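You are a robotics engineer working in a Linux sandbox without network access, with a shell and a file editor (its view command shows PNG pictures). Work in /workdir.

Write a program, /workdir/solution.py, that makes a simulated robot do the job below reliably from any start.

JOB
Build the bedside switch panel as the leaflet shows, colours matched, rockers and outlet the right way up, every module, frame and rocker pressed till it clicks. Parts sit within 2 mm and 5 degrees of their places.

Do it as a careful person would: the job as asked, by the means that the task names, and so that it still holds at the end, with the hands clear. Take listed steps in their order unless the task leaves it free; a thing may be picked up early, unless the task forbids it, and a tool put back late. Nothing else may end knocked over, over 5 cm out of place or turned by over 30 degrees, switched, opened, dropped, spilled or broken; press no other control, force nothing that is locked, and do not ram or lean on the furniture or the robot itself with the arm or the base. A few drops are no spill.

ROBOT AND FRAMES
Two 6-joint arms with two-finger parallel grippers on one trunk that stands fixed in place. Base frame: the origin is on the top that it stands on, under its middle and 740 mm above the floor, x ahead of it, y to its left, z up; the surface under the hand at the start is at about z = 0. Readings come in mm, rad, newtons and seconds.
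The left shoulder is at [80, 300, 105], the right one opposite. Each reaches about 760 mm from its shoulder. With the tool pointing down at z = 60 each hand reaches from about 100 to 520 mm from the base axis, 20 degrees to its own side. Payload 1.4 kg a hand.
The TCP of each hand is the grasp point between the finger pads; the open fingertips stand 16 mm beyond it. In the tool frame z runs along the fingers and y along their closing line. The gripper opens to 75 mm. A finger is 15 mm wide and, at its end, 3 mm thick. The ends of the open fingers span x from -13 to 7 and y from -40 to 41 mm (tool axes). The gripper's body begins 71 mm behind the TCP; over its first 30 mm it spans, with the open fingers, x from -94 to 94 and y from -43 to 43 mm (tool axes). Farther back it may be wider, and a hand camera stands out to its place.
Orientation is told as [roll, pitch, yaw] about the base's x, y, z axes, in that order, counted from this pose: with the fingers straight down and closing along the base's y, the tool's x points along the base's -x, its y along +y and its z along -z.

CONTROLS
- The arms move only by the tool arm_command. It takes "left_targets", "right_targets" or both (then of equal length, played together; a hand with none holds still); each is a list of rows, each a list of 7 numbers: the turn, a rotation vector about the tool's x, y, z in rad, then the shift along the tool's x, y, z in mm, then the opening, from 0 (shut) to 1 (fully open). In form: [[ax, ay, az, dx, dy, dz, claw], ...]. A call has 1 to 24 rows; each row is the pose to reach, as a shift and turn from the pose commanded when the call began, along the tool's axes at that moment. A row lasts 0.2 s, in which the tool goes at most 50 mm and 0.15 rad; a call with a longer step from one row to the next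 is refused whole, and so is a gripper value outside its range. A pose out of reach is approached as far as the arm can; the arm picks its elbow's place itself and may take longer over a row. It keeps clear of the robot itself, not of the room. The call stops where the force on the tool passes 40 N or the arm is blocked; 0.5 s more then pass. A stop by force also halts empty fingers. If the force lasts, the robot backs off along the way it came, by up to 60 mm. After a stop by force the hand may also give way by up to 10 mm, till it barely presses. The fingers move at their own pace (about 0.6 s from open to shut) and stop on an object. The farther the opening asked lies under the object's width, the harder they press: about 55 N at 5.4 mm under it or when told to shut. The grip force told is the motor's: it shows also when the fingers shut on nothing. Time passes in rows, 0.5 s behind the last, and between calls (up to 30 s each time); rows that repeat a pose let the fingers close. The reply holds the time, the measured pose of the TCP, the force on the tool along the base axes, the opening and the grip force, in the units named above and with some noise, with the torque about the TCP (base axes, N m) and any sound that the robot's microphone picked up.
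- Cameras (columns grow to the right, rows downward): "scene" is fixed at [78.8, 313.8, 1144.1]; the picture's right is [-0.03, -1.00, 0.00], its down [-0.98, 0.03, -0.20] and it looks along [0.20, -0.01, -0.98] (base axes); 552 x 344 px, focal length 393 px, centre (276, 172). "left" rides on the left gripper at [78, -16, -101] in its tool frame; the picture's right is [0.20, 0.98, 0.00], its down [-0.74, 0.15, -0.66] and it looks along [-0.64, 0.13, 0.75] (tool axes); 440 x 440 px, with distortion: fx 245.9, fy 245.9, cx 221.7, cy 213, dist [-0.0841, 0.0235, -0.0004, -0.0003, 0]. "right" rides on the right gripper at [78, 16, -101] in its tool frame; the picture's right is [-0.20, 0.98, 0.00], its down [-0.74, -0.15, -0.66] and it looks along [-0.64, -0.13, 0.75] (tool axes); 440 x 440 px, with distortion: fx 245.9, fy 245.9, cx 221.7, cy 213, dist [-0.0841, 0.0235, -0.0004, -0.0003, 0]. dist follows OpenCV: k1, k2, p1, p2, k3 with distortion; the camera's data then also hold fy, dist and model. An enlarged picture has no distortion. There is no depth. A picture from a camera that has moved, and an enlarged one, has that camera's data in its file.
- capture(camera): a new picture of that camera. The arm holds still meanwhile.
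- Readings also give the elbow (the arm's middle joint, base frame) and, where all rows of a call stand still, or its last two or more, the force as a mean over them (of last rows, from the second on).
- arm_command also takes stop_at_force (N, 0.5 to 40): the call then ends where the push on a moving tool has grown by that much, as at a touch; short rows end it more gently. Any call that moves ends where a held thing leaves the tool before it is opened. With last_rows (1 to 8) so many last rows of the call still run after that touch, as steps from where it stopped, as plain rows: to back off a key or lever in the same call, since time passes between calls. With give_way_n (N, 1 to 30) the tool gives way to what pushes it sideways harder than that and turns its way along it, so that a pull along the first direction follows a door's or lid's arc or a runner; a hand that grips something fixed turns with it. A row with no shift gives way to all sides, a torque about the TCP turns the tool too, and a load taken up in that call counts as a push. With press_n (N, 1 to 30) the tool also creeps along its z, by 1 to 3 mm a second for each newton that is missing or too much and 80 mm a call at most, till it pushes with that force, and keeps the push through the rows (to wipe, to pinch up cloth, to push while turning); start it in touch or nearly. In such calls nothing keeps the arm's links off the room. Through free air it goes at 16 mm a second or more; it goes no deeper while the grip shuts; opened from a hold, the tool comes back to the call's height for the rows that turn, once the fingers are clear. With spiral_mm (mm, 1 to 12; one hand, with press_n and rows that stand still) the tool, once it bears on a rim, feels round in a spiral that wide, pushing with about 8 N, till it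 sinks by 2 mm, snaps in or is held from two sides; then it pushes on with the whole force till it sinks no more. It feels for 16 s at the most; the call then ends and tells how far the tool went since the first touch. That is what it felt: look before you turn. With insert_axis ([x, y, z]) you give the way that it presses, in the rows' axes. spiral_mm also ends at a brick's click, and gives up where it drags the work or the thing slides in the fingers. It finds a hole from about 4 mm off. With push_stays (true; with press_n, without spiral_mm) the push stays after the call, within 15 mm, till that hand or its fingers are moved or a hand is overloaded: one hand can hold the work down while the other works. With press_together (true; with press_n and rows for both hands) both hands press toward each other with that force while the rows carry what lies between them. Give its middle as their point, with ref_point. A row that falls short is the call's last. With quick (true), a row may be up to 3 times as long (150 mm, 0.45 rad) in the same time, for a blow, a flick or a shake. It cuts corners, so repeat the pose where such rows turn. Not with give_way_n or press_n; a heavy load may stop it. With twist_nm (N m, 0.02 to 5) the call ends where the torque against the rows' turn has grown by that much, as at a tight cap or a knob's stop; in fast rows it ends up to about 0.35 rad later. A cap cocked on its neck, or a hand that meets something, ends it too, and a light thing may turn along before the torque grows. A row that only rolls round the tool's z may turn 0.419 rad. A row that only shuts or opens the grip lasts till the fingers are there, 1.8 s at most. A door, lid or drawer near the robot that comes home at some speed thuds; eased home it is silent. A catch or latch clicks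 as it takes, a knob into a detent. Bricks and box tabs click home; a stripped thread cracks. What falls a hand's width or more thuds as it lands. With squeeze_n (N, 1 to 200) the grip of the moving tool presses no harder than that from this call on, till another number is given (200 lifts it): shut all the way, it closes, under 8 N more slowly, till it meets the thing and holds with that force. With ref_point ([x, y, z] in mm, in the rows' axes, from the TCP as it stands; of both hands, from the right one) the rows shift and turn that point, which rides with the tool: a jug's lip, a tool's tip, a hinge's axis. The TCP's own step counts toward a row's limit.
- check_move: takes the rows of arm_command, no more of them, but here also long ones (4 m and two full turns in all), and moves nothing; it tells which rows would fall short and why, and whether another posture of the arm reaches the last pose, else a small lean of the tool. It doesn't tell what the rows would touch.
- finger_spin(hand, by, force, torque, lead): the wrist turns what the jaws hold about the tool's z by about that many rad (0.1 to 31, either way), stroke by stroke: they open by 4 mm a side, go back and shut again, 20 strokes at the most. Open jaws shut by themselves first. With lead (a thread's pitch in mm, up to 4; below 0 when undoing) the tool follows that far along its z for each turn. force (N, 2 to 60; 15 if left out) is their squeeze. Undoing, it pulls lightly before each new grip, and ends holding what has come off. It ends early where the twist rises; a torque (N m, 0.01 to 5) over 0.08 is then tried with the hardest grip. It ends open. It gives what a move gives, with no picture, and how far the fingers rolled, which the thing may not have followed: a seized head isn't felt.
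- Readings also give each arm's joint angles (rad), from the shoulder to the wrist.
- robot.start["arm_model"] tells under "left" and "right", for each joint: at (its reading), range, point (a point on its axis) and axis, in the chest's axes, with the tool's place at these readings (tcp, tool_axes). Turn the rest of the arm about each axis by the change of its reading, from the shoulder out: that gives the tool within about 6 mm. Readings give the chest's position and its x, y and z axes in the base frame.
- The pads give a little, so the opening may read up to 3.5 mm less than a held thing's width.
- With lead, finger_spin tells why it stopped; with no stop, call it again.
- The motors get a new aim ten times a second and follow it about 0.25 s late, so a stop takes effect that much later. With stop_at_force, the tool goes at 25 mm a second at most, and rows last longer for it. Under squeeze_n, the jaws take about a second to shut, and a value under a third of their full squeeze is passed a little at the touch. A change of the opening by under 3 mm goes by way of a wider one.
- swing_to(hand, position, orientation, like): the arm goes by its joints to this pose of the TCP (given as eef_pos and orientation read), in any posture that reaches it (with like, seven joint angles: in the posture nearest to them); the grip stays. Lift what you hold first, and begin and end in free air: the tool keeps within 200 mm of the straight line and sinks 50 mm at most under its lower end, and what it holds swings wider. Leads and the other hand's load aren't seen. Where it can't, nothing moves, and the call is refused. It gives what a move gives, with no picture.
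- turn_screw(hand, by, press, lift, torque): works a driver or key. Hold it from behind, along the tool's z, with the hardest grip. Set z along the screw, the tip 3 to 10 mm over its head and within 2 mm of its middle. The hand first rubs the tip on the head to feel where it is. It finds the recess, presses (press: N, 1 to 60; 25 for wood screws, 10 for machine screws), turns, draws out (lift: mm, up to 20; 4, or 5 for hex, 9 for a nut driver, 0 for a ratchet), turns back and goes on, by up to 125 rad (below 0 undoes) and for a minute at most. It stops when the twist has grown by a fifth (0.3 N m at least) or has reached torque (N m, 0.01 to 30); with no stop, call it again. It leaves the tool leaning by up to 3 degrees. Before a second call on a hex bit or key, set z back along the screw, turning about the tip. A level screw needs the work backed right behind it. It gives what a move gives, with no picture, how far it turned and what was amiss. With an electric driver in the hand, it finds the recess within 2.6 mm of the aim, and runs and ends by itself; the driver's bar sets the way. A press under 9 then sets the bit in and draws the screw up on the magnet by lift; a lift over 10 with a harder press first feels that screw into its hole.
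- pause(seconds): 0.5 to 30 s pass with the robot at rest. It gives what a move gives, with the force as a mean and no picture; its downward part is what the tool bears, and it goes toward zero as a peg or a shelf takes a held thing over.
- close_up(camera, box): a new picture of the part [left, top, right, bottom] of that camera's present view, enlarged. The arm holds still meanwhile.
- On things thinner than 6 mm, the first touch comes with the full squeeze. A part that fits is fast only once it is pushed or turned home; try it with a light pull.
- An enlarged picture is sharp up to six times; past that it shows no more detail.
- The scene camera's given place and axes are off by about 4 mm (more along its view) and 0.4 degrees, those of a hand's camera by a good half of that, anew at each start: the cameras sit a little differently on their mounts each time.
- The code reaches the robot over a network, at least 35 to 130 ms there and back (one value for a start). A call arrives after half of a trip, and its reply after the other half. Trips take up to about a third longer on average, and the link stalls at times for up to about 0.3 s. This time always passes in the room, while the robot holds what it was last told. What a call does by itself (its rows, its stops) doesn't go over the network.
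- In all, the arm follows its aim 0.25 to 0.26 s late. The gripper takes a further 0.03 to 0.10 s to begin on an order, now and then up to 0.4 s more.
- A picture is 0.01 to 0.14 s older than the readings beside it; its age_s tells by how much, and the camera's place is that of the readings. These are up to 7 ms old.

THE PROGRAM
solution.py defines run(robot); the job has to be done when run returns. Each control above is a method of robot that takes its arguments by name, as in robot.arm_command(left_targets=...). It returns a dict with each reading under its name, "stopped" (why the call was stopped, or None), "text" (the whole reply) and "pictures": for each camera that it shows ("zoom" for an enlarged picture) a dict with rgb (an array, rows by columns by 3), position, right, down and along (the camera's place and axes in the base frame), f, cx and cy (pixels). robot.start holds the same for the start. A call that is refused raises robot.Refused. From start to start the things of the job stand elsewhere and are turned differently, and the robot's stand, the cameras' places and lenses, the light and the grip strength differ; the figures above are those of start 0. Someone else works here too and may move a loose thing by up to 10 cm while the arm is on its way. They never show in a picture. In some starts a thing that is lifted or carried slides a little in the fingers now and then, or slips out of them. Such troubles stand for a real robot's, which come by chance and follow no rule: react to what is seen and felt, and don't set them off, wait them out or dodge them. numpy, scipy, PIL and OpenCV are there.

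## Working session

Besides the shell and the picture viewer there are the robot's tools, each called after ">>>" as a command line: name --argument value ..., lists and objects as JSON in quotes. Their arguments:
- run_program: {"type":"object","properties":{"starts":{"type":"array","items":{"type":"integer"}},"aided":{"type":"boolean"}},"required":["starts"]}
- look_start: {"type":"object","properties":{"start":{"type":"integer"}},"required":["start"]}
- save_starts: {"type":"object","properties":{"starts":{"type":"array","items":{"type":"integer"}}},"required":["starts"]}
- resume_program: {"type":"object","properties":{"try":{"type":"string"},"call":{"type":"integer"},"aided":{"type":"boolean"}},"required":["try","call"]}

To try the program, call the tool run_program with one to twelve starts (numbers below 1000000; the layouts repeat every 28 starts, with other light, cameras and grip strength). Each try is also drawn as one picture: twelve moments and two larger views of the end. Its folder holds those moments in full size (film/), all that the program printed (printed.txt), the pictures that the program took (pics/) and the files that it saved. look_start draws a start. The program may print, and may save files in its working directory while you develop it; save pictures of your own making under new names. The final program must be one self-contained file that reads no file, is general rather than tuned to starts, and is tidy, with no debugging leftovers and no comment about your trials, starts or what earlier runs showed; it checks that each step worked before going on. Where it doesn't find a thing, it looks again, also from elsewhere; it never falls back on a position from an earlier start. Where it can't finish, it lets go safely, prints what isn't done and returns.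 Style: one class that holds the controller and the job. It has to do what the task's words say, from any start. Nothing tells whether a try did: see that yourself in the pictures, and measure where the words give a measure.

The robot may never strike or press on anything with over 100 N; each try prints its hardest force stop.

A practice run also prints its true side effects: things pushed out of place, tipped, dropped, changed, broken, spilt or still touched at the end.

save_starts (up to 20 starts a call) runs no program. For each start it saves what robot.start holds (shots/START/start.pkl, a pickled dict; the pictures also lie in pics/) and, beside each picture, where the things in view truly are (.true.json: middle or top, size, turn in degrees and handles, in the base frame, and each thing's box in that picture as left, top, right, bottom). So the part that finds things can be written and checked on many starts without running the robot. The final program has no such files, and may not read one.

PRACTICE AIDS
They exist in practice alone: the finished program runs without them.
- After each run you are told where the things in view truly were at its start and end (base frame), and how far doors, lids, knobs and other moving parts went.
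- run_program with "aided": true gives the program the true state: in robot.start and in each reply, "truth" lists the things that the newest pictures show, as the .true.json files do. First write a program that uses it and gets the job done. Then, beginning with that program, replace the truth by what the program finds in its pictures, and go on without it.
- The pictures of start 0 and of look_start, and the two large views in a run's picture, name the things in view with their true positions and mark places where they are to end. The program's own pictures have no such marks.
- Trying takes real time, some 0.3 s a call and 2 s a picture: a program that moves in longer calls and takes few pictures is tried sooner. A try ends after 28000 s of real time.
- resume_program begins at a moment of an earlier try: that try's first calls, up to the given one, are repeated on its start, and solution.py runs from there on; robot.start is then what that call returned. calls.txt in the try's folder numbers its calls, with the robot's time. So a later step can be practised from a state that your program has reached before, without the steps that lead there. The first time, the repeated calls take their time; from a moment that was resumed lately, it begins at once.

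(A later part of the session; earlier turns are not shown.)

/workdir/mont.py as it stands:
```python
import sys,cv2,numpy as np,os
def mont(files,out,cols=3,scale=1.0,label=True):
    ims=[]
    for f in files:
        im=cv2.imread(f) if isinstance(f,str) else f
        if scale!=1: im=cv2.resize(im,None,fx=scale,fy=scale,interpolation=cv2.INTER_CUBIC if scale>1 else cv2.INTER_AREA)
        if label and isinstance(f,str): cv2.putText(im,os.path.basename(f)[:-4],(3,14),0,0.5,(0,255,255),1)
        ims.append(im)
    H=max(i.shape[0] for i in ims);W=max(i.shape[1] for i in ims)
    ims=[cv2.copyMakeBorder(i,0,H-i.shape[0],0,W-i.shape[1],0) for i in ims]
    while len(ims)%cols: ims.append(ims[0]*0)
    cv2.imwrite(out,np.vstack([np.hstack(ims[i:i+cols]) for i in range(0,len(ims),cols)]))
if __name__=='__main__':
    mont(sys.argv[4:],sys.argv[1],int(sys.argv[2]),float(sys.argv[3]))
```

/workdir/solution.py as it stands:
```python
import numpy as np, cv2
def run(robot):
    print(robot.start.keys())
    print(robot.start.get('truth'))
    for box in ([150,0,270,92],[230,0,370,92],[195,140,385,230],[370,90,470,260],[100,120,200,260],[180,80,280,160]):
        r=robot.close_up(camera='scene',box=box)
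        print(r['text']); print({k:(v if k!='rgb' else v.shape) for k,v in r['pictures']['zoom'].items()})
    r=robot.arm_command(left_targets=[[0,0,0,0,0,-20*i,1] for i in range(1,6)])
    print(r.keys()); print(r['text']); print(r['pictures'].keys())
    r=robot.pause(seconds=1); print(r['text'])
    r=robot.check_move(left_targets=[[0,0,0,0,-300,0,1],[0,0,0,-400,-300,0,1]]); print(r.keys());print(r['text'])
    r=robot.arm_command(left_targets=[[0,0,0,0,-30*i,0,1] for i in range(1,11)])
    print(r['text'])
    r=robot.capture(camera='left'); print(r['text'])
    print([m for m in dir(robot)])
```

```bash
cd /workdir; cat > lib0.py <<'E'
import numpy as np, cv2, pickle
from scipy.spatial.transform import Rotation as Ro
np.set_printoptions(precision=3,suppress=True,linewidth=160)
R0=np.diag([-1.,1,-1])
def rx(a): c,s=np.cos(a),np.sin(a); return np.array([[1,0,0],[0,c,-s],[0,s,c]])
def ry(a): c,s=np.cos(a),np.sin(a); return np.array([[c,0,s],[0,1,0],[-s,0,c]])
def rz(a): c,s=np.cos(a),np.sin(a); return np.array([[c,-s,0],[s,c,0],[0,0,1]])
def wrap(a): return (a+np.pi)%(2*np.pi)-np.pi
def rpy2R(o): return rz(o[2])@ry(o[1])@rx(o[0])@R0
def R2rpy(R): return Ro.from_matrix(R@R0).as_euler('xyz')
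def logR(R): return Ro.from_matrix(R).as_rotvec()
def expR(v): return Ro.from_rotvec(v).as_matrix()
BASE={'left':np.array([60,300,105.]),'right':np.array([60,-300,105.])}
SG={'left':-1,'right':1}
TOOL=np.array([44,0,166.3])
LF=np.hypot(245,60); AF=np.arctan2(60,245)
H=np.pi/2
def canon(h,j):
    s=SG[h]; return np.array([s*j[0],j[1],j[3]-H,j[4]-H,-s*(j[5]-H),-s*j[6]])
def fk(h,q):
    A=rz(q[0]); p=BASE[h]+A@[20,0,0]
    A=A@ry(q[1]); p=p+A@[0,0,264]
    A=A@ry(q[2]); p=p+A@[245,0,60]
    A=A@ry(q[3]); p=p+A@[0,0,-74]
    R=A@rx(q[4])@rz(q[5])@R0
    return p+R@TOOL,R
LO=np.array([-2.58,-1.535,0.035-H,-1.535-H,-1.535,-2.059]); HI=np.array([2.58,2.059,3.054-H,1.535-H,1.535,2.059])
def ik(h,p,R):
    w=p-R@TOOL-BASE[h]; q0=np.arctan2(w[1],w[0])
    M=rz(-q0)@R@R0
    q4=np.arcsin(-M[1,2]); ph=np.arctan2(M[0,2],M[2,2]); q5=np.arctan2(M[1,0],M[1,1])
    r=np.hypot(w[0],w[1])-20+74*np.sin(ph); z=w[2]+74*np.cos(ph)
    d=np.hypot(r,z); c=(264**2+d*d-LF**2)/(2*264*d)
    if abs(c)>1: return None
    q1=H-np.arctan2(z,r)-np.arccos(c)
    e=np.array([r-264*np.sin(q1),z-264*np.cos(q1)])
    a=AF-np.arctan2(e[1],e[0])
    return np.array([q0,q1,a-q1,ph-a,q4,q5])
def ok(q,m=0.0): return q is not None and (q>LO+m).all() and (q<HI-m).all()
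class Dev:
    def __init__(s,robot):
        s.r=robot; s.last=robot.start; s.cmd={}; s.claw={'left':1,'right':1}; s.log=[]
        for h in BASE: s.cmd[h]=s.pose(h)
    def pose(s,h): return np.array(s.last[h+'_eef_pos']),rpy2R(s.last[h+'_orientation'])
    def q(s,h): return canon(h,s.last[h+'_joint angles'])
    def rec(s,kind,r,**k):
        s.log.append(dict(kind=kind,r={a:b for a,b in r.items() if a!='pictures'},cmd=dict(s.cmd),**k))
    def swing(s,h,p,R):
        s.last=s.r.swing_to(hand=h,position=[float(x) for x in p],orientation=[float(x) for x in R2rpy(R)])
        s.cmd[h]=(np.array(p,float),R); s.rec('swing',s.last,h=h)
    def rows(s,h,poses,claw=None,**kw):
        if claw is not None: s.claw[h]=claw
        for i in range(0,len(poses),24):
            p0,Q=s.cmd[h]
            rows=[[*map(float,logR(Q.T@R)),*map(float,Q.T@(p-p0)),float(s.claw[h])] for p,R in poses[i:i+24]]
            s.last=s.r.arm_command(**{h+'_targets':rows},**kw)
            s.cmd[h]=poses[i:i+24][-1]; s.rec('move',s.last,h=h,kw=kw)
            extra=[l for l in s.last['text'].split('\n') if not any(l.startswith(k) for k in ('t:','left_','right_','chest')) and 'joints allow' not in l]
            if extra or s.last['stopped']: print('  !',s.last['stopped'],extra)
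        return s.last
    def line(s,h,p,R=None,step=40,hold=0,**kw):
        p0,Q=s.cmd[h]; p=np.array(p,float); R=Q if R is None else R
        w=logR(Q.T@R); n=int(max(1,np.ceil(np.linalg.norm(p-p0)/step),np.ceil(np.linalg.norm(w)/0.13)))
        return s.rows(h,[(p0+(p-p0)*i/n,Q@expR(w*i/n)) for i in range(1,n+1)]+[(p,R)]*hold,**kw)
    def joint(s,h,p,R,hold=0,**kw):
        a=ik(h,*s.cmd[h]); b=ik(h,np.array(p,float),R)
        assert ok(b),b
        n=1
        while 1:
            P=[fk(h,a+(b-a)*i/n) for i in range(n+1)]
            if all(np.linalg.norm(x[0]-y[0])<45 and np.linalg.norm(logR(x[1].T@y[1]))<0.14 for x,y in zip(P,P[1:])): break
            n+=1
        return s.rows(h,P[1:]+[P[-1]]*hold,**kw)
    def pic(s,cam,box=None,tag=''):
        r=s.r.capture(camera=cam) if box is None else s.r.close_up(camera=cam,box=[int(b) for b in box])
        p=r['pictures'][cam if box is None else 'zoom']
        s.log.append(dict(kind='pic',cam=cam,pic=p,tag=tag,r={a:b for a,b in s.last.items() if a!='pictures'},cmd=dict(s.cmd),truth=r.get('truth')))
        return p
    def save(s): pickle.dump(s.log,open('log.pkl','wb'))
def project(pic,P):
    X=(np.atleast_2d(P)-pic['position'])@np.array([pic['right'],pic['down'],pic['along']]).T
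    x=X[:,:2]/X[:,2:]
    if 'dist' in pic:
        k1,k2,p1,p2,k3=pic['dist']; r2=(x**2).sum(1,keepdims=True); x=x*(1+k1*r2+k2*r2*r2)
    return x*pic['f']+[pic['cx'],pic['cy']]
E
cat > e1.py <<'E'
def run(robot):
    d=Dev(robot); h='left'
    T={t['name']:t for t in robot.start['truth']}
    print(fk(h,d.q(h)),d.pose(h),ik(h,*d.pose(h)),d.q(h))
    d.swing(h,[400,300,125],R0); print(d.last['text'])
    def look(c,dist_back,z,pitch,yaw,boxes,claw=1):
        p=np.array([c[0],c[1],z])-rz(yaw)@[dist_back,0,0]
        d.joint(h,p,rz(yaw)@ry(pitch)@R0,hold=2,claw=claw)
        print(p,d.pose(h)[0],R2rpy(d.pose(h)[1]),d.q(h))
        pic=d.pic(h)
        for P,w in boxes:
            u=project(pic,np.array(P,float))[0]; u=np.clip(u,w,440-w)
            d.pic(h,[u[0]-w,u[1]-w,u[0]+w,u[1]+w])
    o=T['outlet module']['centre']; g=T['grey switch module']['centre']; b=T['blue switch module']['centre']
    look(o,-30,110,0,0,[(o,60),(g,60),(b,60)])
    look(g,0,90,0,-0.5,[(o,80),(g,80),(b,60)])
    look([306,125],-10,120,0,-0.1,[([306,125,45],80),([306,40,45],70)])
    look([306,125],-10,90,0,-0.1,[([306,125,45],110)],claw=0)
    look([300,125],60,120,-0.6,0,[([306,125,45],80),([483,170,6],60)],claw=0.5)
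    look([483,170],60,90,-0.5,-0.2,[([483,170,6],90)])
    look([400,100],0,190,-0.5,-0.6,[([600,0,100],120),([600,100,200],80),([600,-100,200],80)])
    d.save()
E
cat lib0.py e1.py > solution.py
```

```text
(no output)
```

>>> run_program --starts '[27]' --aided true

```text
start 27: the program ran to its end; ended at 14 s after 30 calls; force stops 0; side effects: none; picture: runs/005_start27/film.png
truly, at the start (base frame, mm): switch box middle [306.0, -7.0, 26.0], turned -88.0 degrees; red switch module middle [222.0, 266.0, 18.0], turned -107.0 degrees; do-not-disturb rocker middle [341.0, -352.0, 5.0], turned 96.0 degrees; green switch module middle [518.0, 337.0, 18.0], turned -68.0 degrees; make-up-room rocker middle [182.0, -310.0, 5.0], turned -98.0 degrees; blue switch module middle [446.0, 266.0, 18.0], turned 137.0 degrees; bed lamp rocker middle [174.0, -236.0, 5.0], turned 120.0 degrees; yellow switch module middle [220.0, 335.0, 18.0], turned -145.0 degrees; desk lamp rocker middle [312.0, -250.0, 5.0], turned -127.0 degrees; grey switch module middle [365.0, 244.0, 18.0], turned 101.0 degrees; master rocker middle [434.0, -263.0, 5.0], turned 11.0 degrees; outlet module middle [400.0, 344.0, 18.0], turned 169.0 degrees; cover frame middle [483.0, 170.0, 6.0], turned 176.0 degrees; cover frame middle [437.0, 68.0, 6.0], turned -90.0 degrees; cover frame middle [479.0, -44.0, 6.0], turned -162.0 degrees; cover frame middle [437.0, -162.0, 6.0], turned -90.0 degrees
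truly, at the end (base frame, mm): switch box middle [306.0, -7.0, 26.0], turned -88.0 degrees; red switch module middle [222.0, 266.0, 18.0], turned -107.0 degrees; do-not-disturb rocker middle [341.0, -352.0, 5.0], turned 96.0 degrees; green switch module middle [518.0, 337.0, 18.0], turned -68.0 degrees; make-up-room rocker middle [182.0, -310.0, 5.0], turned -98.0 degrees; blue switch module middle [446.0, 266.0, 18.0], turned 137.0 degrees; bed lamp rocker middle [174.0, -236.0, 5.0], turned 120.0 degrees; desk lamp rocker middle [312.0, -250.0, 5.0], turned -127.0 degrees; master rocker middle [434.0, -263.0, 5.0], turned 11.0 degrees; outlet module middle [400.0, 344.0, 18.0], turned 169.0 degrees; cover frame middle [483.0, 170.0, 6.0], turned 176.0 degrees; cover frame middle [437.0, 68.0, 6.0], turned -90.0 degrees; cover frame middle [479.0, -44.0, 6.0], turned -162.0 degrees; cover frame middle [437.0, -162.0, 6.0], turned -90.0 degrees; drip grid middle [322.0, -423.0, 13.0], turned 0.0 degrees; body wash bottle middle [412.0, -495.0, 65.0], turned -90.0 degrees
(array([397.023, 297.708, 113.456]), array([[-1.   , -0.002, -0.023],
       [-0.002,  1.   , -0.002],
       [ 0.023, -0.002, -1.   ]])) (array([397.2, 297.4, 113.4]), array([[-1.   , -0.002, -0.023],
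       [-0.002,  1.   , -0.002],
       [ 0.023, -0.002, -1.   ]])) [-0.006  0.449 -0.248 -0.178 -0.002  0.008] [-0.005  0.449 -0.248 -0.178 -0.002  0.007]
t: 0.8
left_eef_pos: [399.9, 299.7, 123.3]
left_orientation: [-0.002, 0.007, 0.002]
left_contact_force: [1.3, -0.5, 0.7]
left_wrist_torque: [0.02, -0.04, 0.03]
left_gripper_width: 74.8
left_gripper_force: 0.1
left_joint angles: [0.0, 0.449, 0.0, 1.281, 1.419, 1.569, 0.002]
left_elbow: [193.2, 298.8, 345.8]
right_eef_pos: [397.8, -297.1, 120.8]
right_orientation: [0.003, 0.029, 0.0]
right_contact_force: [0.0, 1.1, -0.7]
right_wrist_torque: [0.01, 0.01, 0.0]
right_gripper_width: 75.1
right_gripper_force: 0.1
right_joint angles: [0.007, 0.461, 0.0, 1.279, 1.431, 1.567, 0.007]
right_elbow: [198.5, -298.7, 340.9]
chest position: [0.0, -0.2, 104.9]
chest axes: [[1.0, 0.0, 0.0], [0.0, 1.0, 0.0], [0.0, 0.0, 1.0]]
[430. 344. 110.] [429.7 344.2 111.6] [-0.    -0.004  0.003] [ 0.106  0.579 -0.442 -0.142  0.    -0.105]
[365. 244.  90.] [365.2 244.1  89.4] [-0.004  0.007 -0.499] [-0.22   0.319  0.024 -0.337 -0.002 -0.279]
[315.95  124.002 120.   ] [315.8 123.5 118.7] [-0.002  0.002 -0.103] [-0.543  0.3   -0.068 -0.232 -0.002  0.44 ]
[315.95  124.002  90.   ] [316.4 123.6  91.4] [-0.004 -0.004 -0.101] [-0.541  0.3    0.04  -0.346 -0.002  0.44 ]
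[240. 125. 120.] [240.4 124.6 119.3] [-0.002 -0.599 -0.002] [-0.958 -0.33   0.586 -0.634  0.476  0.862]
[424.196 181.92   90.   ] [422.9 183.4  90.3] [ 0.005 -0.496 -0.194] [-0.328  0.143  0.27  -0.906  0.068  0.117]
[400. 100. 190.] [400.9 100.8 189.9] [ 0.002 -0.499 -0.6  ] [-0.52   0.202 -0.196 -0.506 -0.037 -0.07 ]
```

```bash
cd /workdir; ls runs/005_start27 runs/005_start27/pics/*.png | tr '\n' ' '; F=$(ls runs/005_start27/pics/*.png | grep -v 000_); python3 mont.py v/a.png 4 1 $(echo "$F" | head -12); python3 mont.py v/b.png 4 1 $(echo "$F" | tail -n +13)
```

```text
runs/005_start27/pics/000_left.png runs/005_start27/pics/000_right.png runs/005_start27/pics/000_scene.png runs/005_start27/pics/003_left.png runs/005_start27/pics/004_zoom.png runs/005_start27/pics/005_zoom.png runs/005_start27/pics/006_zoom.png runs/005_start27/pics/008_left.png runs/005_start27/pics/009_zoom.png runs/005_start27/pics/010_zoom.png runs/005_start27/pics/011_zoom.png runs/005_start27/pics/014_left.png runs/005_start27/pics/015_zoom.png runs/005_start27/pics/016_zoom.png runs/005_start27/pics/018_left.png runs/005_start27/pics/019_zoom.png runs/005_start27/pics/021_left.png runs/005_start27/pics/022_zoom.png runs/005_start27/pics/023_zoom.png runs/005_start27/pics/026_left.png runs/005_start27/pics/027_zoom.png runs/005_start27/pics/029_left.png runs/005_start27/pics/030_zoom.png runs/005_start27/pics/031_zoom.png runs/005_start27/pics/032_zoom.png  runs/005_start27: calls.txt film film.png log.pkl pics printed.txt solution.py 
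```

View /workdir/v/a.png

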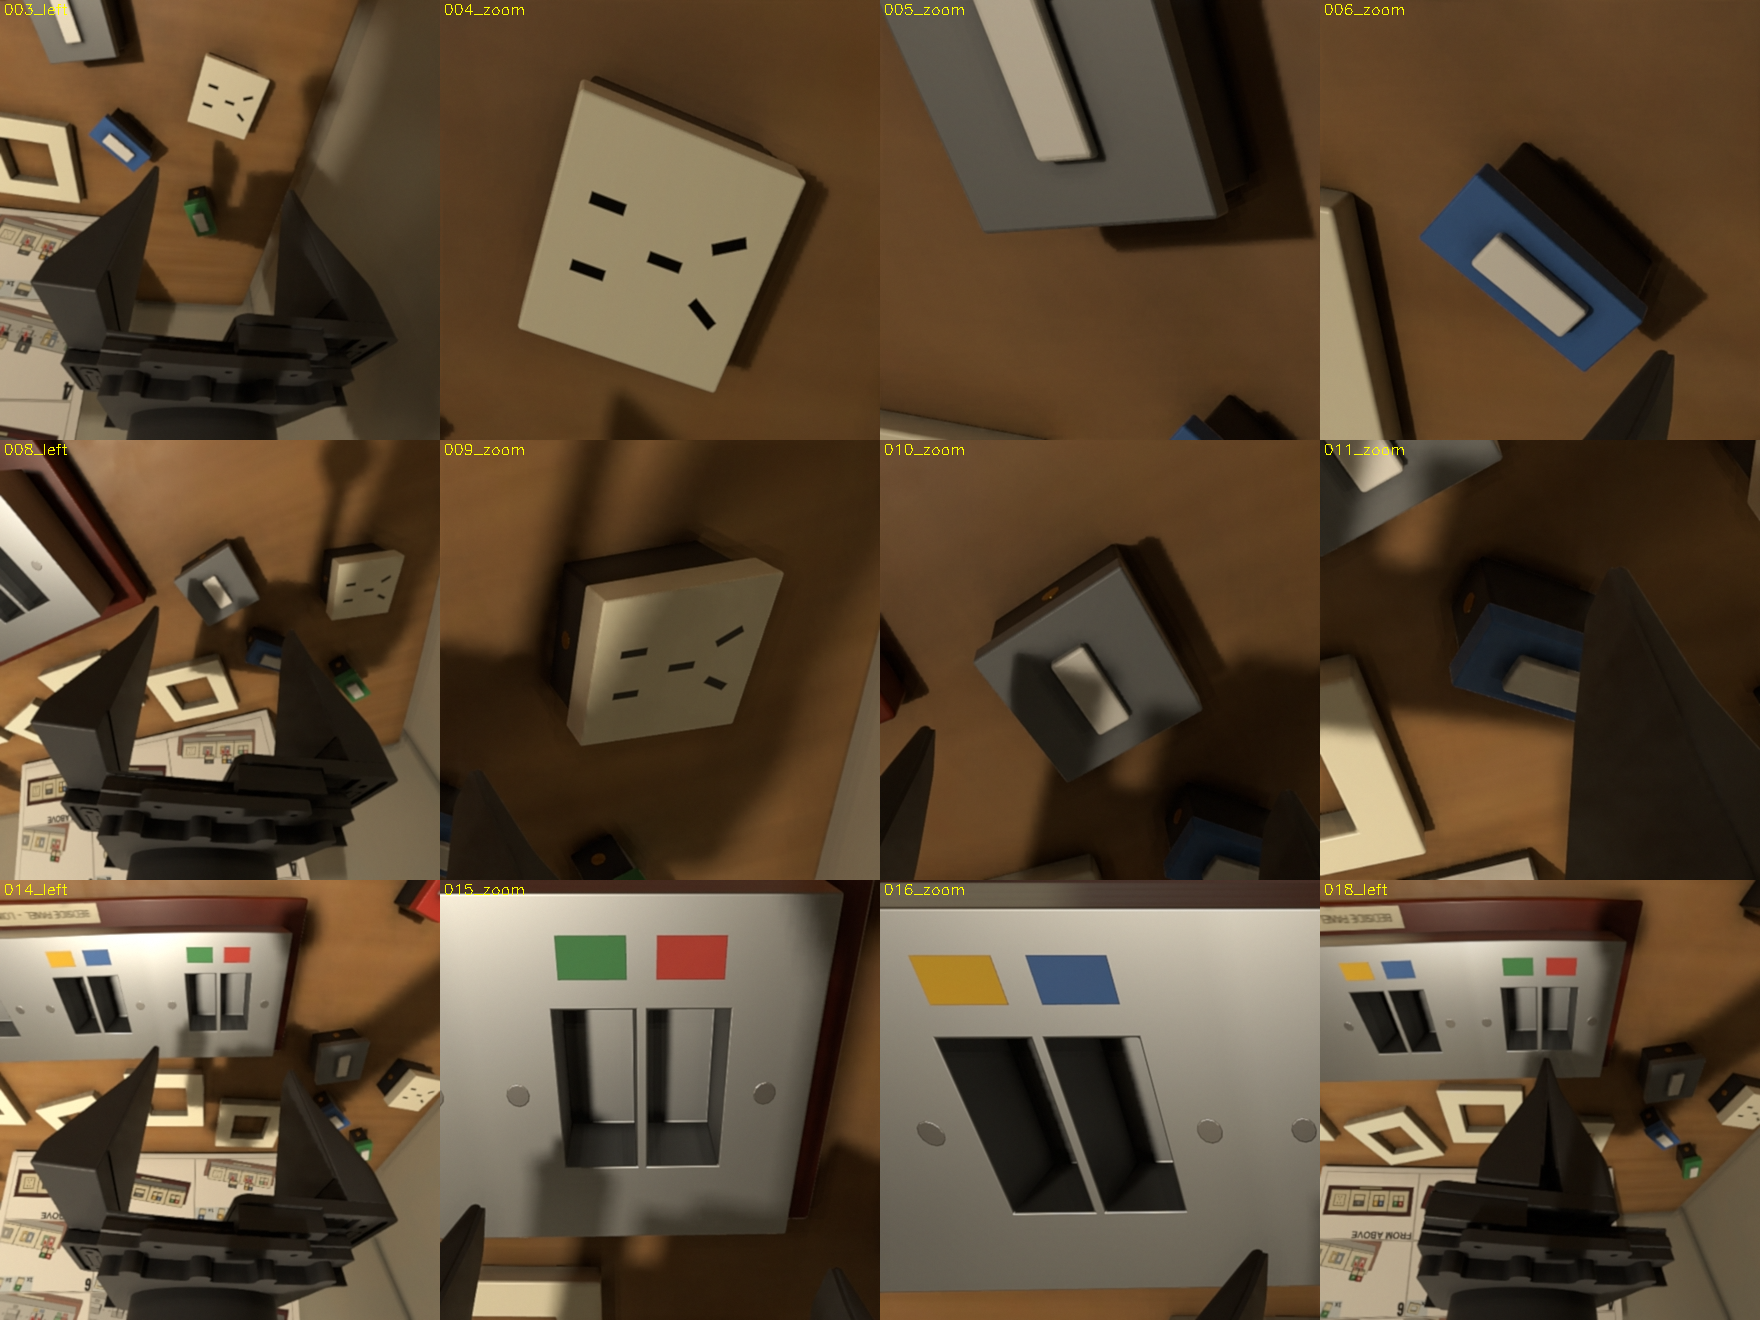

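View /workdir/v/b.png

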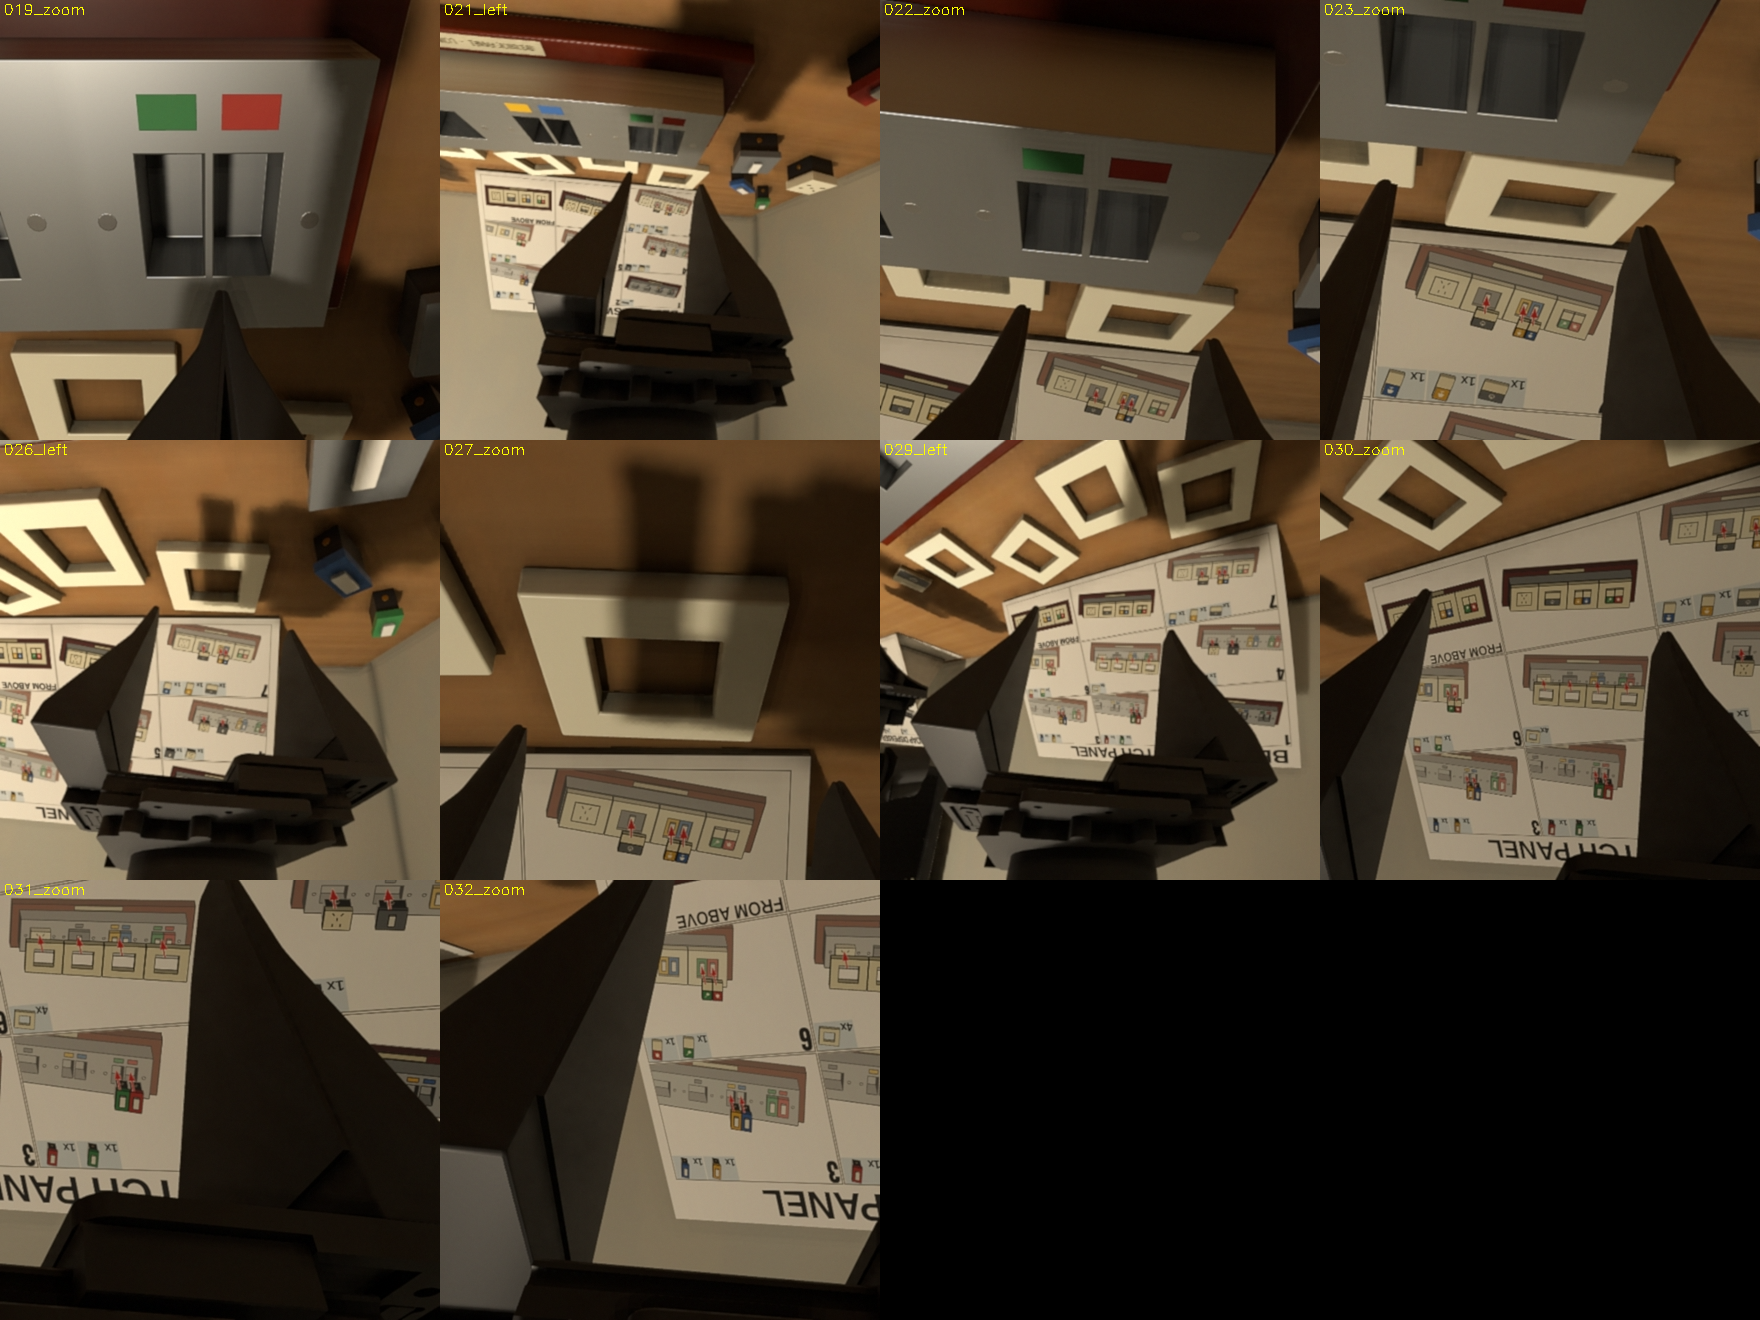

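```bash
cd /workdir; cat > tools.py <<'E'
from lib0 import *
import json
def loadpic(f):
    p=json.load(open(f[:-4]+'.json')); p={k:(np.array(v,float) if isinstance(v,list) else v) for k,v in p.items()}
    p['rgb']=cv2.imread(f)[...,::-1].copy(); return p
def ortho(pic,c,yaw,xr,yr,s,grid=10):
    X,Y=np.meshgrid(np.arange(xr[0],xr[1],1/s),np.arange(yr[1],yr[0],-1/s))
    P=np.stack([X.ravel(),Y.ravel(),0*X.ravel()],1)@rz(yaw).T+c
    u=project(pic,P).astype(np.float32)
    im=cv2.remap(pic['rgb'],u[:,0].reshape(X.shape)-.5,u[:,1].reshape(X.shape)-.5,cv2.INTER_CUBIC)[...,::-1].copy()
    if grid:
        for x in range(int(np.ceil(xr[0]/grid))*grid,xr[1],grid):
            k=int((x-xr[0])*s); cv2.line(im,(k,0),(k,8),(0,255,0)); cv2.putText(im,str(x),(k-8,20),0,0.3,(0,255,255))
        for y in range(int(np.ceil(yr[0]/grid))*grid,yr[1],grid):
            k=int((yr[1]-y)*s); cv2.line(im,(0,k),(8,k),(0,255,0)); cv2.putText(im,str(y),(10,k+3),0,0.3,(0,255,255))
    return im
E
python3 - <<'E'
from tools import *
p=loadpic('runs/004_start27/pics/003_zoom.png')
a=ortho(p,np.array([306,-7,52]),np.radians(-88),(-200,200),(-75,70),4)
p=loadpic('runs/004_start27/pics/002_zoom.png')
b=cv2.resize(p['rgb'][180:300,230:480,::-1],None,fx=6.4,fy=6.4,interpolation=cv2.INTER_CUBIC)
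cv2.imwrite('v/a.png',np.vstack([a,b[:,:a.shape[1]]]))
E
```

```text
(no output)
```

View /workdir/v/a.png

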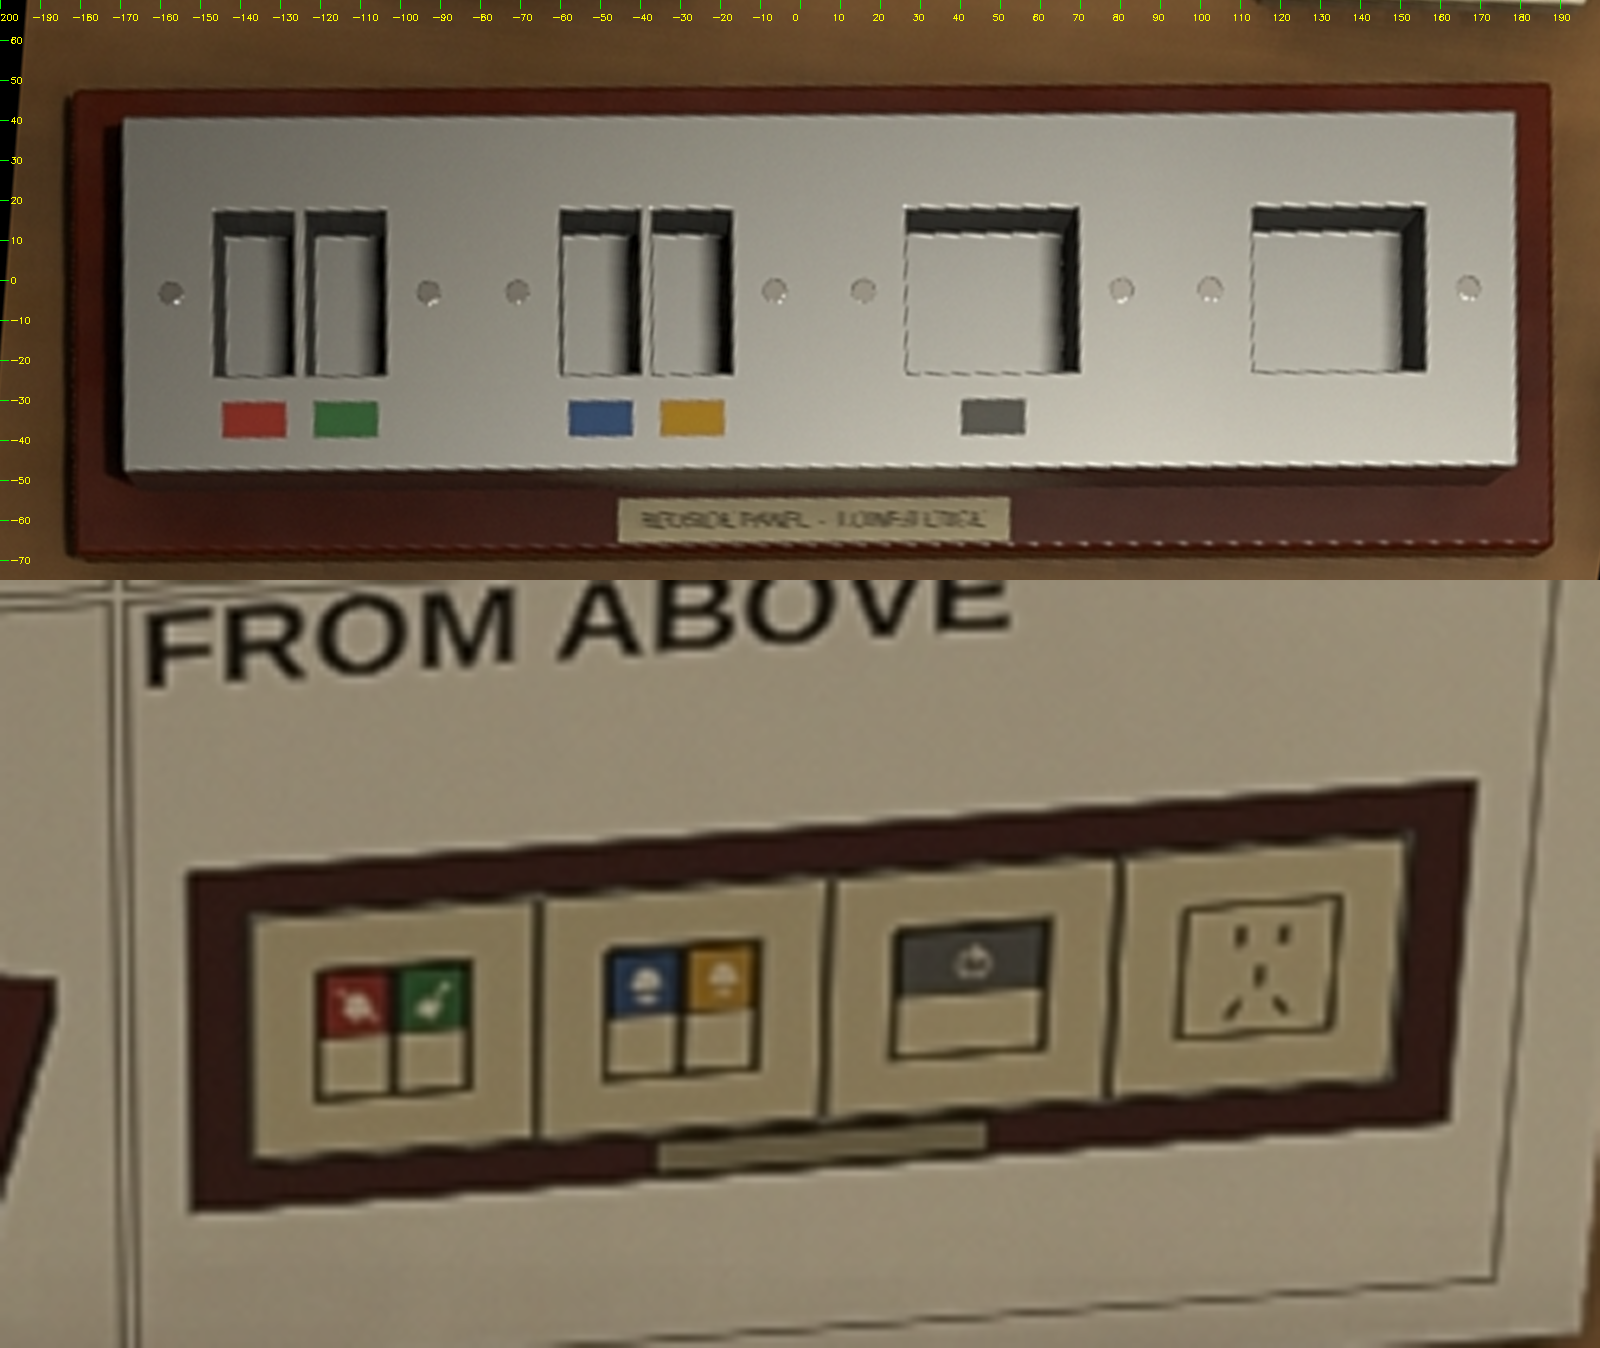

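```bash
cd /workdir
cat > e2.py <<'E'
import time
def run(robot):
    d=Dev(robot); h='left'
    T={t['name']:t for t in robot.start['truth']}
    B=np.array(T['switch box']['centre'],float)
    d.swing(h,[400,300,125],R0)
    p0=np.array([B[0],B[1]+43,100.]); R=rz(-H)@R0
    d.joint(h,p0,R,hold=2)
    for ax in range(3):
        for k in list(range(0,6))+list(range(4,-6,-1))+list(range(-4,1)):
            p=p0.copy(); p[ax]+=k*0.8
            d.line(h,p,hold=1); d.pic(h,[90,0,350,260],tag='step')
            print(ax,k,d.pose(h)[0]-p,d.last[h+'_contact_force'])
    rng=np.random.default_rng(0)
    for h in ('left','right'):
        if h=='right':
            d.joint('left',[330,330,130],R0); d.swing(h,[400,-300,135],R0)
        n=0
        while n<22:
            c=np.array([B[0]+rng.uniform(-10,10),B[1]+rng.uniform(-140,140),52])
            R=rz(rng.uniform(-2.5,2.5))@ry(rng.uniform(-.45,.2))@rx(rng.uniform(-.3,.3))@R0
            al=R@np.array([-.45,0,.89]); cam=c-al*rng.uniform(170,280)
            p=cam-R@[78,0,-101]
            q=ik(h,p,R)
            if not ok(q,0.05) or p[2]<100 or p[0]>400 or p[0]<220 or q[2]<-1.1: continue
            a=ik(h,*d.cmd[h]); P=np.array([fk(h,a+(q-a)*t)[0] for t in np.linspace(0,1,20)])
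            if P[:,2].min()<95 or P[:,0].max()>430: continue
            d.joint(h,p,R,hold=2); d.pic(h,tag='cal'); n+=1
    d.save()
E
cat lib0.py e2.py > solution.py
```

```text
(no output)
```

>>> run_program --starts '[27]' --aided true

```text
start 27: the program ran to its end; ended at 201 s after 219 calls; force stops 0; side effects: none; picture: runs/006_start27/film.png
truly, at the start (base frame, mm): switch box middle [306.0, -7.0, 26.0], turned -88.0 degrees; red switch module middle [222.0, 266.0, 18.0], turned -107.0 degrees; do-not-disturb rocker middle [341.0, -352.0, 5.0], turned 96.0 degrees; green switch module middle [518.0, 337.0, 18.0], turned -68.0 degrees; make-up-room rocker middle [182.0, -310.0, 5.0], turned -98.0 degrees; blue switch module middle [446.0, 266.0, 18.0], turned 137.0 degrees; bed lamp rocker middle [174.0, -236.0, 5.0], turned 120.0 degrees; yellow switch module middle [220.0, 335.0, 18.0], turned -145.0 degrees; desk lamp rocker middle [312.0, -250.0, 5.0], turned -127.0 degrees; grey switch module middle [365.0, 244.0, 18.0], turned 101.0 degrees; master rocker middle [434.0, -263.0, 5.0], turned 11.0 degrees; outlet module middle [400.0, 344.0, 18.0], turned 169.0 degrees; cover frame middle [483.0, 170.0, 6.0], turned 176.0 degrees; cover frame middle [437.0, 68.0, 6.0], turned -90.0 degrees; cover frame middle [479.0, -44.0, 6.0], turned -162.0 degrees; cover frame middle [437.0, -162.0, 6.0], turned -90.0 degrees
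truly, at the end (base frame, mm): switch box middle [306.0, -7.0, 26.0], turned -88.0 degrees; red switch module middle [222.0, 266.0, 18.0], turned -107.0 degrees; do-not-disturb rocker middle [341.0, -352.0, 5.0], turned 96.0 degrees; green switch module middle [518.0, 337.0, 18.0], turned -68.0 degrees; blue switch module middle [446.0, 266.0, 18.0], turned 137.0 degrees; bed lamp rocker middle [174.0, -236.0, 5.0], turned 120.0 degrees; yellow switch module middle [220.0, 335.0, 18.0], turned -145.0 degrees; desk lamp rocker middle [312.0, -250.0, 5.0], turned -127.0 degrees; grey switch module middle [365.0, 244.0, 18.0], turned 101.0 degrees; master rocker middle [434.0, -263.0, 5.0], turned 11.0 degrees; outlet module middle [400.0, 344.0, 18.0], turned 169.0 degrees; cover frame middle [483.0, 170.0, 6.0], turned 176.0 degrees; cover frame middle [437.0, 68.0, 6.0], turned -90.0 degrees; cover frame middle [479.0, -44.0, 6.0], turned -162.0 degrees; cover frame middle [437.0, -162.0, 6.0], turned -90.0 degrees; drip grid middle [322.0, -423.0, 13.0], turned 0.0 degrees
0 0 [ 0.2 -0.4  2.5] [-0.2, 0.5, 0.7]
0 1 [-0.3  0.1  1.9] [-0.6, 1.0, -0.1]
0 2 [-0.8  0.1  1.8] [0.8, 0.7, 0.8]
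0 3 [-0.6  0.1  1.6] [-1.2, 1.8, -0.9]
0 4 [-1.4  0.   1.6] [0.9, 0.3, -1.2]
0 5 [-1.  -0.1  0.8] [-1.1, 0.5, -0.5]
0 4 [-0.3 -0.2  0.9] [0.1, 0.9, -0.5]
0 3 [-0.1 -0.1  0.5] [0.9, -0.9, 0.7]
0 2 [ 0.2 -0.2  0.1] [1.2, -0.3, 0.3]
0 1 [ 0.3 -0.1 -0.4] [0.2, -0.8, -0.6]
0 0 [ 0.6  0.4 -0.5] [1.0, -1.1, 0.4]
0 -1 [ 0.7  0.  -0.8] [1.0, -0.8, 0.0]
0 -2 [ 0.8  0.9 -1.1] [0.5, -0.1, 1.3]
0 -3 [ 0.1  0.2 -1.4] [0.4, -1.6, -0.1]
0 -4 [ 0.5  0.8 -0.7] [1.7, -0.9, -0.2]
0 -5 [ 0.7  1.  -0.7] [1.1, -1.1, -0.1]
0 -4 [-0.1  1.  -0.8] [-0.1, -0.1, -0.3]
0 -3 [-0.6  1.1 -0.7] [0.3, 0.8, 0.3]
0 -2 [-1.2  0.8 -0.4] [-2.1, 4.1, -1.4]
0 -1 [-0.4  0.1 -0.1] [0.0, 0.0, -0.4]
0 0 [-1.2  0.1 -0.1] [-0.5, 1.6, 0.1]
1 0 [-1.1  0.1  0. ] [-1.1, 1.1, -0.4]
1 1 [-0.7 -0.4  0. ] [-0.2, -0.2, 0.7]
1 2 [-0.7 -1.2  0. ] [-0.3, -0.4, -0.6]
1 3 [-0.7 -0.7 -0.3] [1.0, -1.1, -0.3]
1 4 [-0.7 -1.5 -0.3] [0.2, -1.5, -0.5]
1 5 [-0.7 -0.2 -1.7] [-0.1, -1.3, 0.9]
1 4 [-0.7  0.5 -1.7] [0.3, -0.4, -0.2]
1 3 [-0.5  0.4 -0.4] [-0.1, 0.1, -1.2]
1 2 [-0.4  0.8 -0.2] [-0.8, 1.9, -0.2]
1 1 [-0.2  0.4  0.7] [-0.8, 0.6, -1.1]
1 0 [0.6 0.3 0.4] [-0.6, 0.7, -0.4]
1 -1 [0.4 0.5 1.1] [0.4, 0.9, -0.4]
1 -2 [0.3 0.8 0.5] [-1.6, 1.2, -0.7]
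1 -3 [0.3 1.5 0.2] [-1.3, 1.4, -0.9]
1 -4 [0.3 0.7 0.4] [-0.6, 1.9, -0.8]
1 -5 [0.7 0.2 0.9] [-0.6, 1.2, -0.6]
1 -4 [ 0.6 -0.1  0.5] [0.2, -1.0, 0.0]
1 -3 [ 0.6 -0.9  0.5] [0.8, -1.1, 0.2]
1 -2 [ 0.2 -0.5 -0.9] [0.7, -1.2, 0.5]
1 -1 [ 0.  -0.5 -1. ] [1.1, -0.2, 1.2]
1 0 [-0.6 -0.2 -1.5] [1.6, -1.4, 0.8]
2 0 [-0.6 -0.2 -1.5] [0.4, -0.7, 0.3]
2 1 [-0.7 -0.2 -2.1] [0.1, -1.7, -0.3]
2 2 [-0.3 -0.2 -2.4] [-0.4, 0.1, -0.7]
2 3 [-0.2 -0.2 -2.7] [-1.0, -0.3, -1.2]
2 4 [-0.4  0.1 -2.9] [0.3, -1.3, -0.9]
2 5 [-0.2 -0.4 -1.6] [1.6, -0.5, 0.6]
2 4 [-0.2 -0.3 -0.9] [-0.7, -1.4, 0.0]
2 3 [-0.4 -0.2 -0.8] [-0.1, -0.3, 0.0]
2 2 [-0.2  0.2 -0.9] [-0.2, -0.4, 0.4]
2 1 [-0.5 -0.3 -1. ] [1.0, -0.8, 0.5]
2 0 [-0.5 -0.3 -0.2] [0.6, -0.8, 0.5]
2 -1 [-0.5 -0.3 -0.5] [0.1, -0.7, 0.6]
2 -2 [-0.7 -0.2 -0.8] [1.0, -1.4, 1.3]
2 -3 [-0.2 -0.4 -0.5] [0.7, -1.4, 0.3]
2 -4 [-0.3 -0.3 -0.4] [1.1, -0.9, 0.4]
2 -5 [-0.3 -0.3  0.4] [0.9, -1.5, -0.8]
2 -4 [-0.3 -0.3 -0.4] [1.2, -1.2, 0.9]
2 -3 [-0.3 -0.3 -1.2] [0.9, -0.3, -0.7]
2 -2 [-0.3  0.  -1.6] [-0.3, 0.2, -0.7]
2 -1 [-0.5 -0.2 -2.3] [0.5, 0.0, 0.8]
2 0 [-0.6  0.4 -2.2] [-0.9, 0.2, -0.4]
```

```bash
cd /workdir; ls runs
```

```text
003_start1
004_start27
005_start27
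006_start27
```

```bash
cd /workdir; F=$(ls runs/006_start27/pics/*.png | grep -v 000_); python3 mont.py v/a.png 6 0.7 $(echo "$F" | head -1) $(echo "$F" | tail -44 | awk 'NR%2==1' ) 
```

```text
(no output)
```

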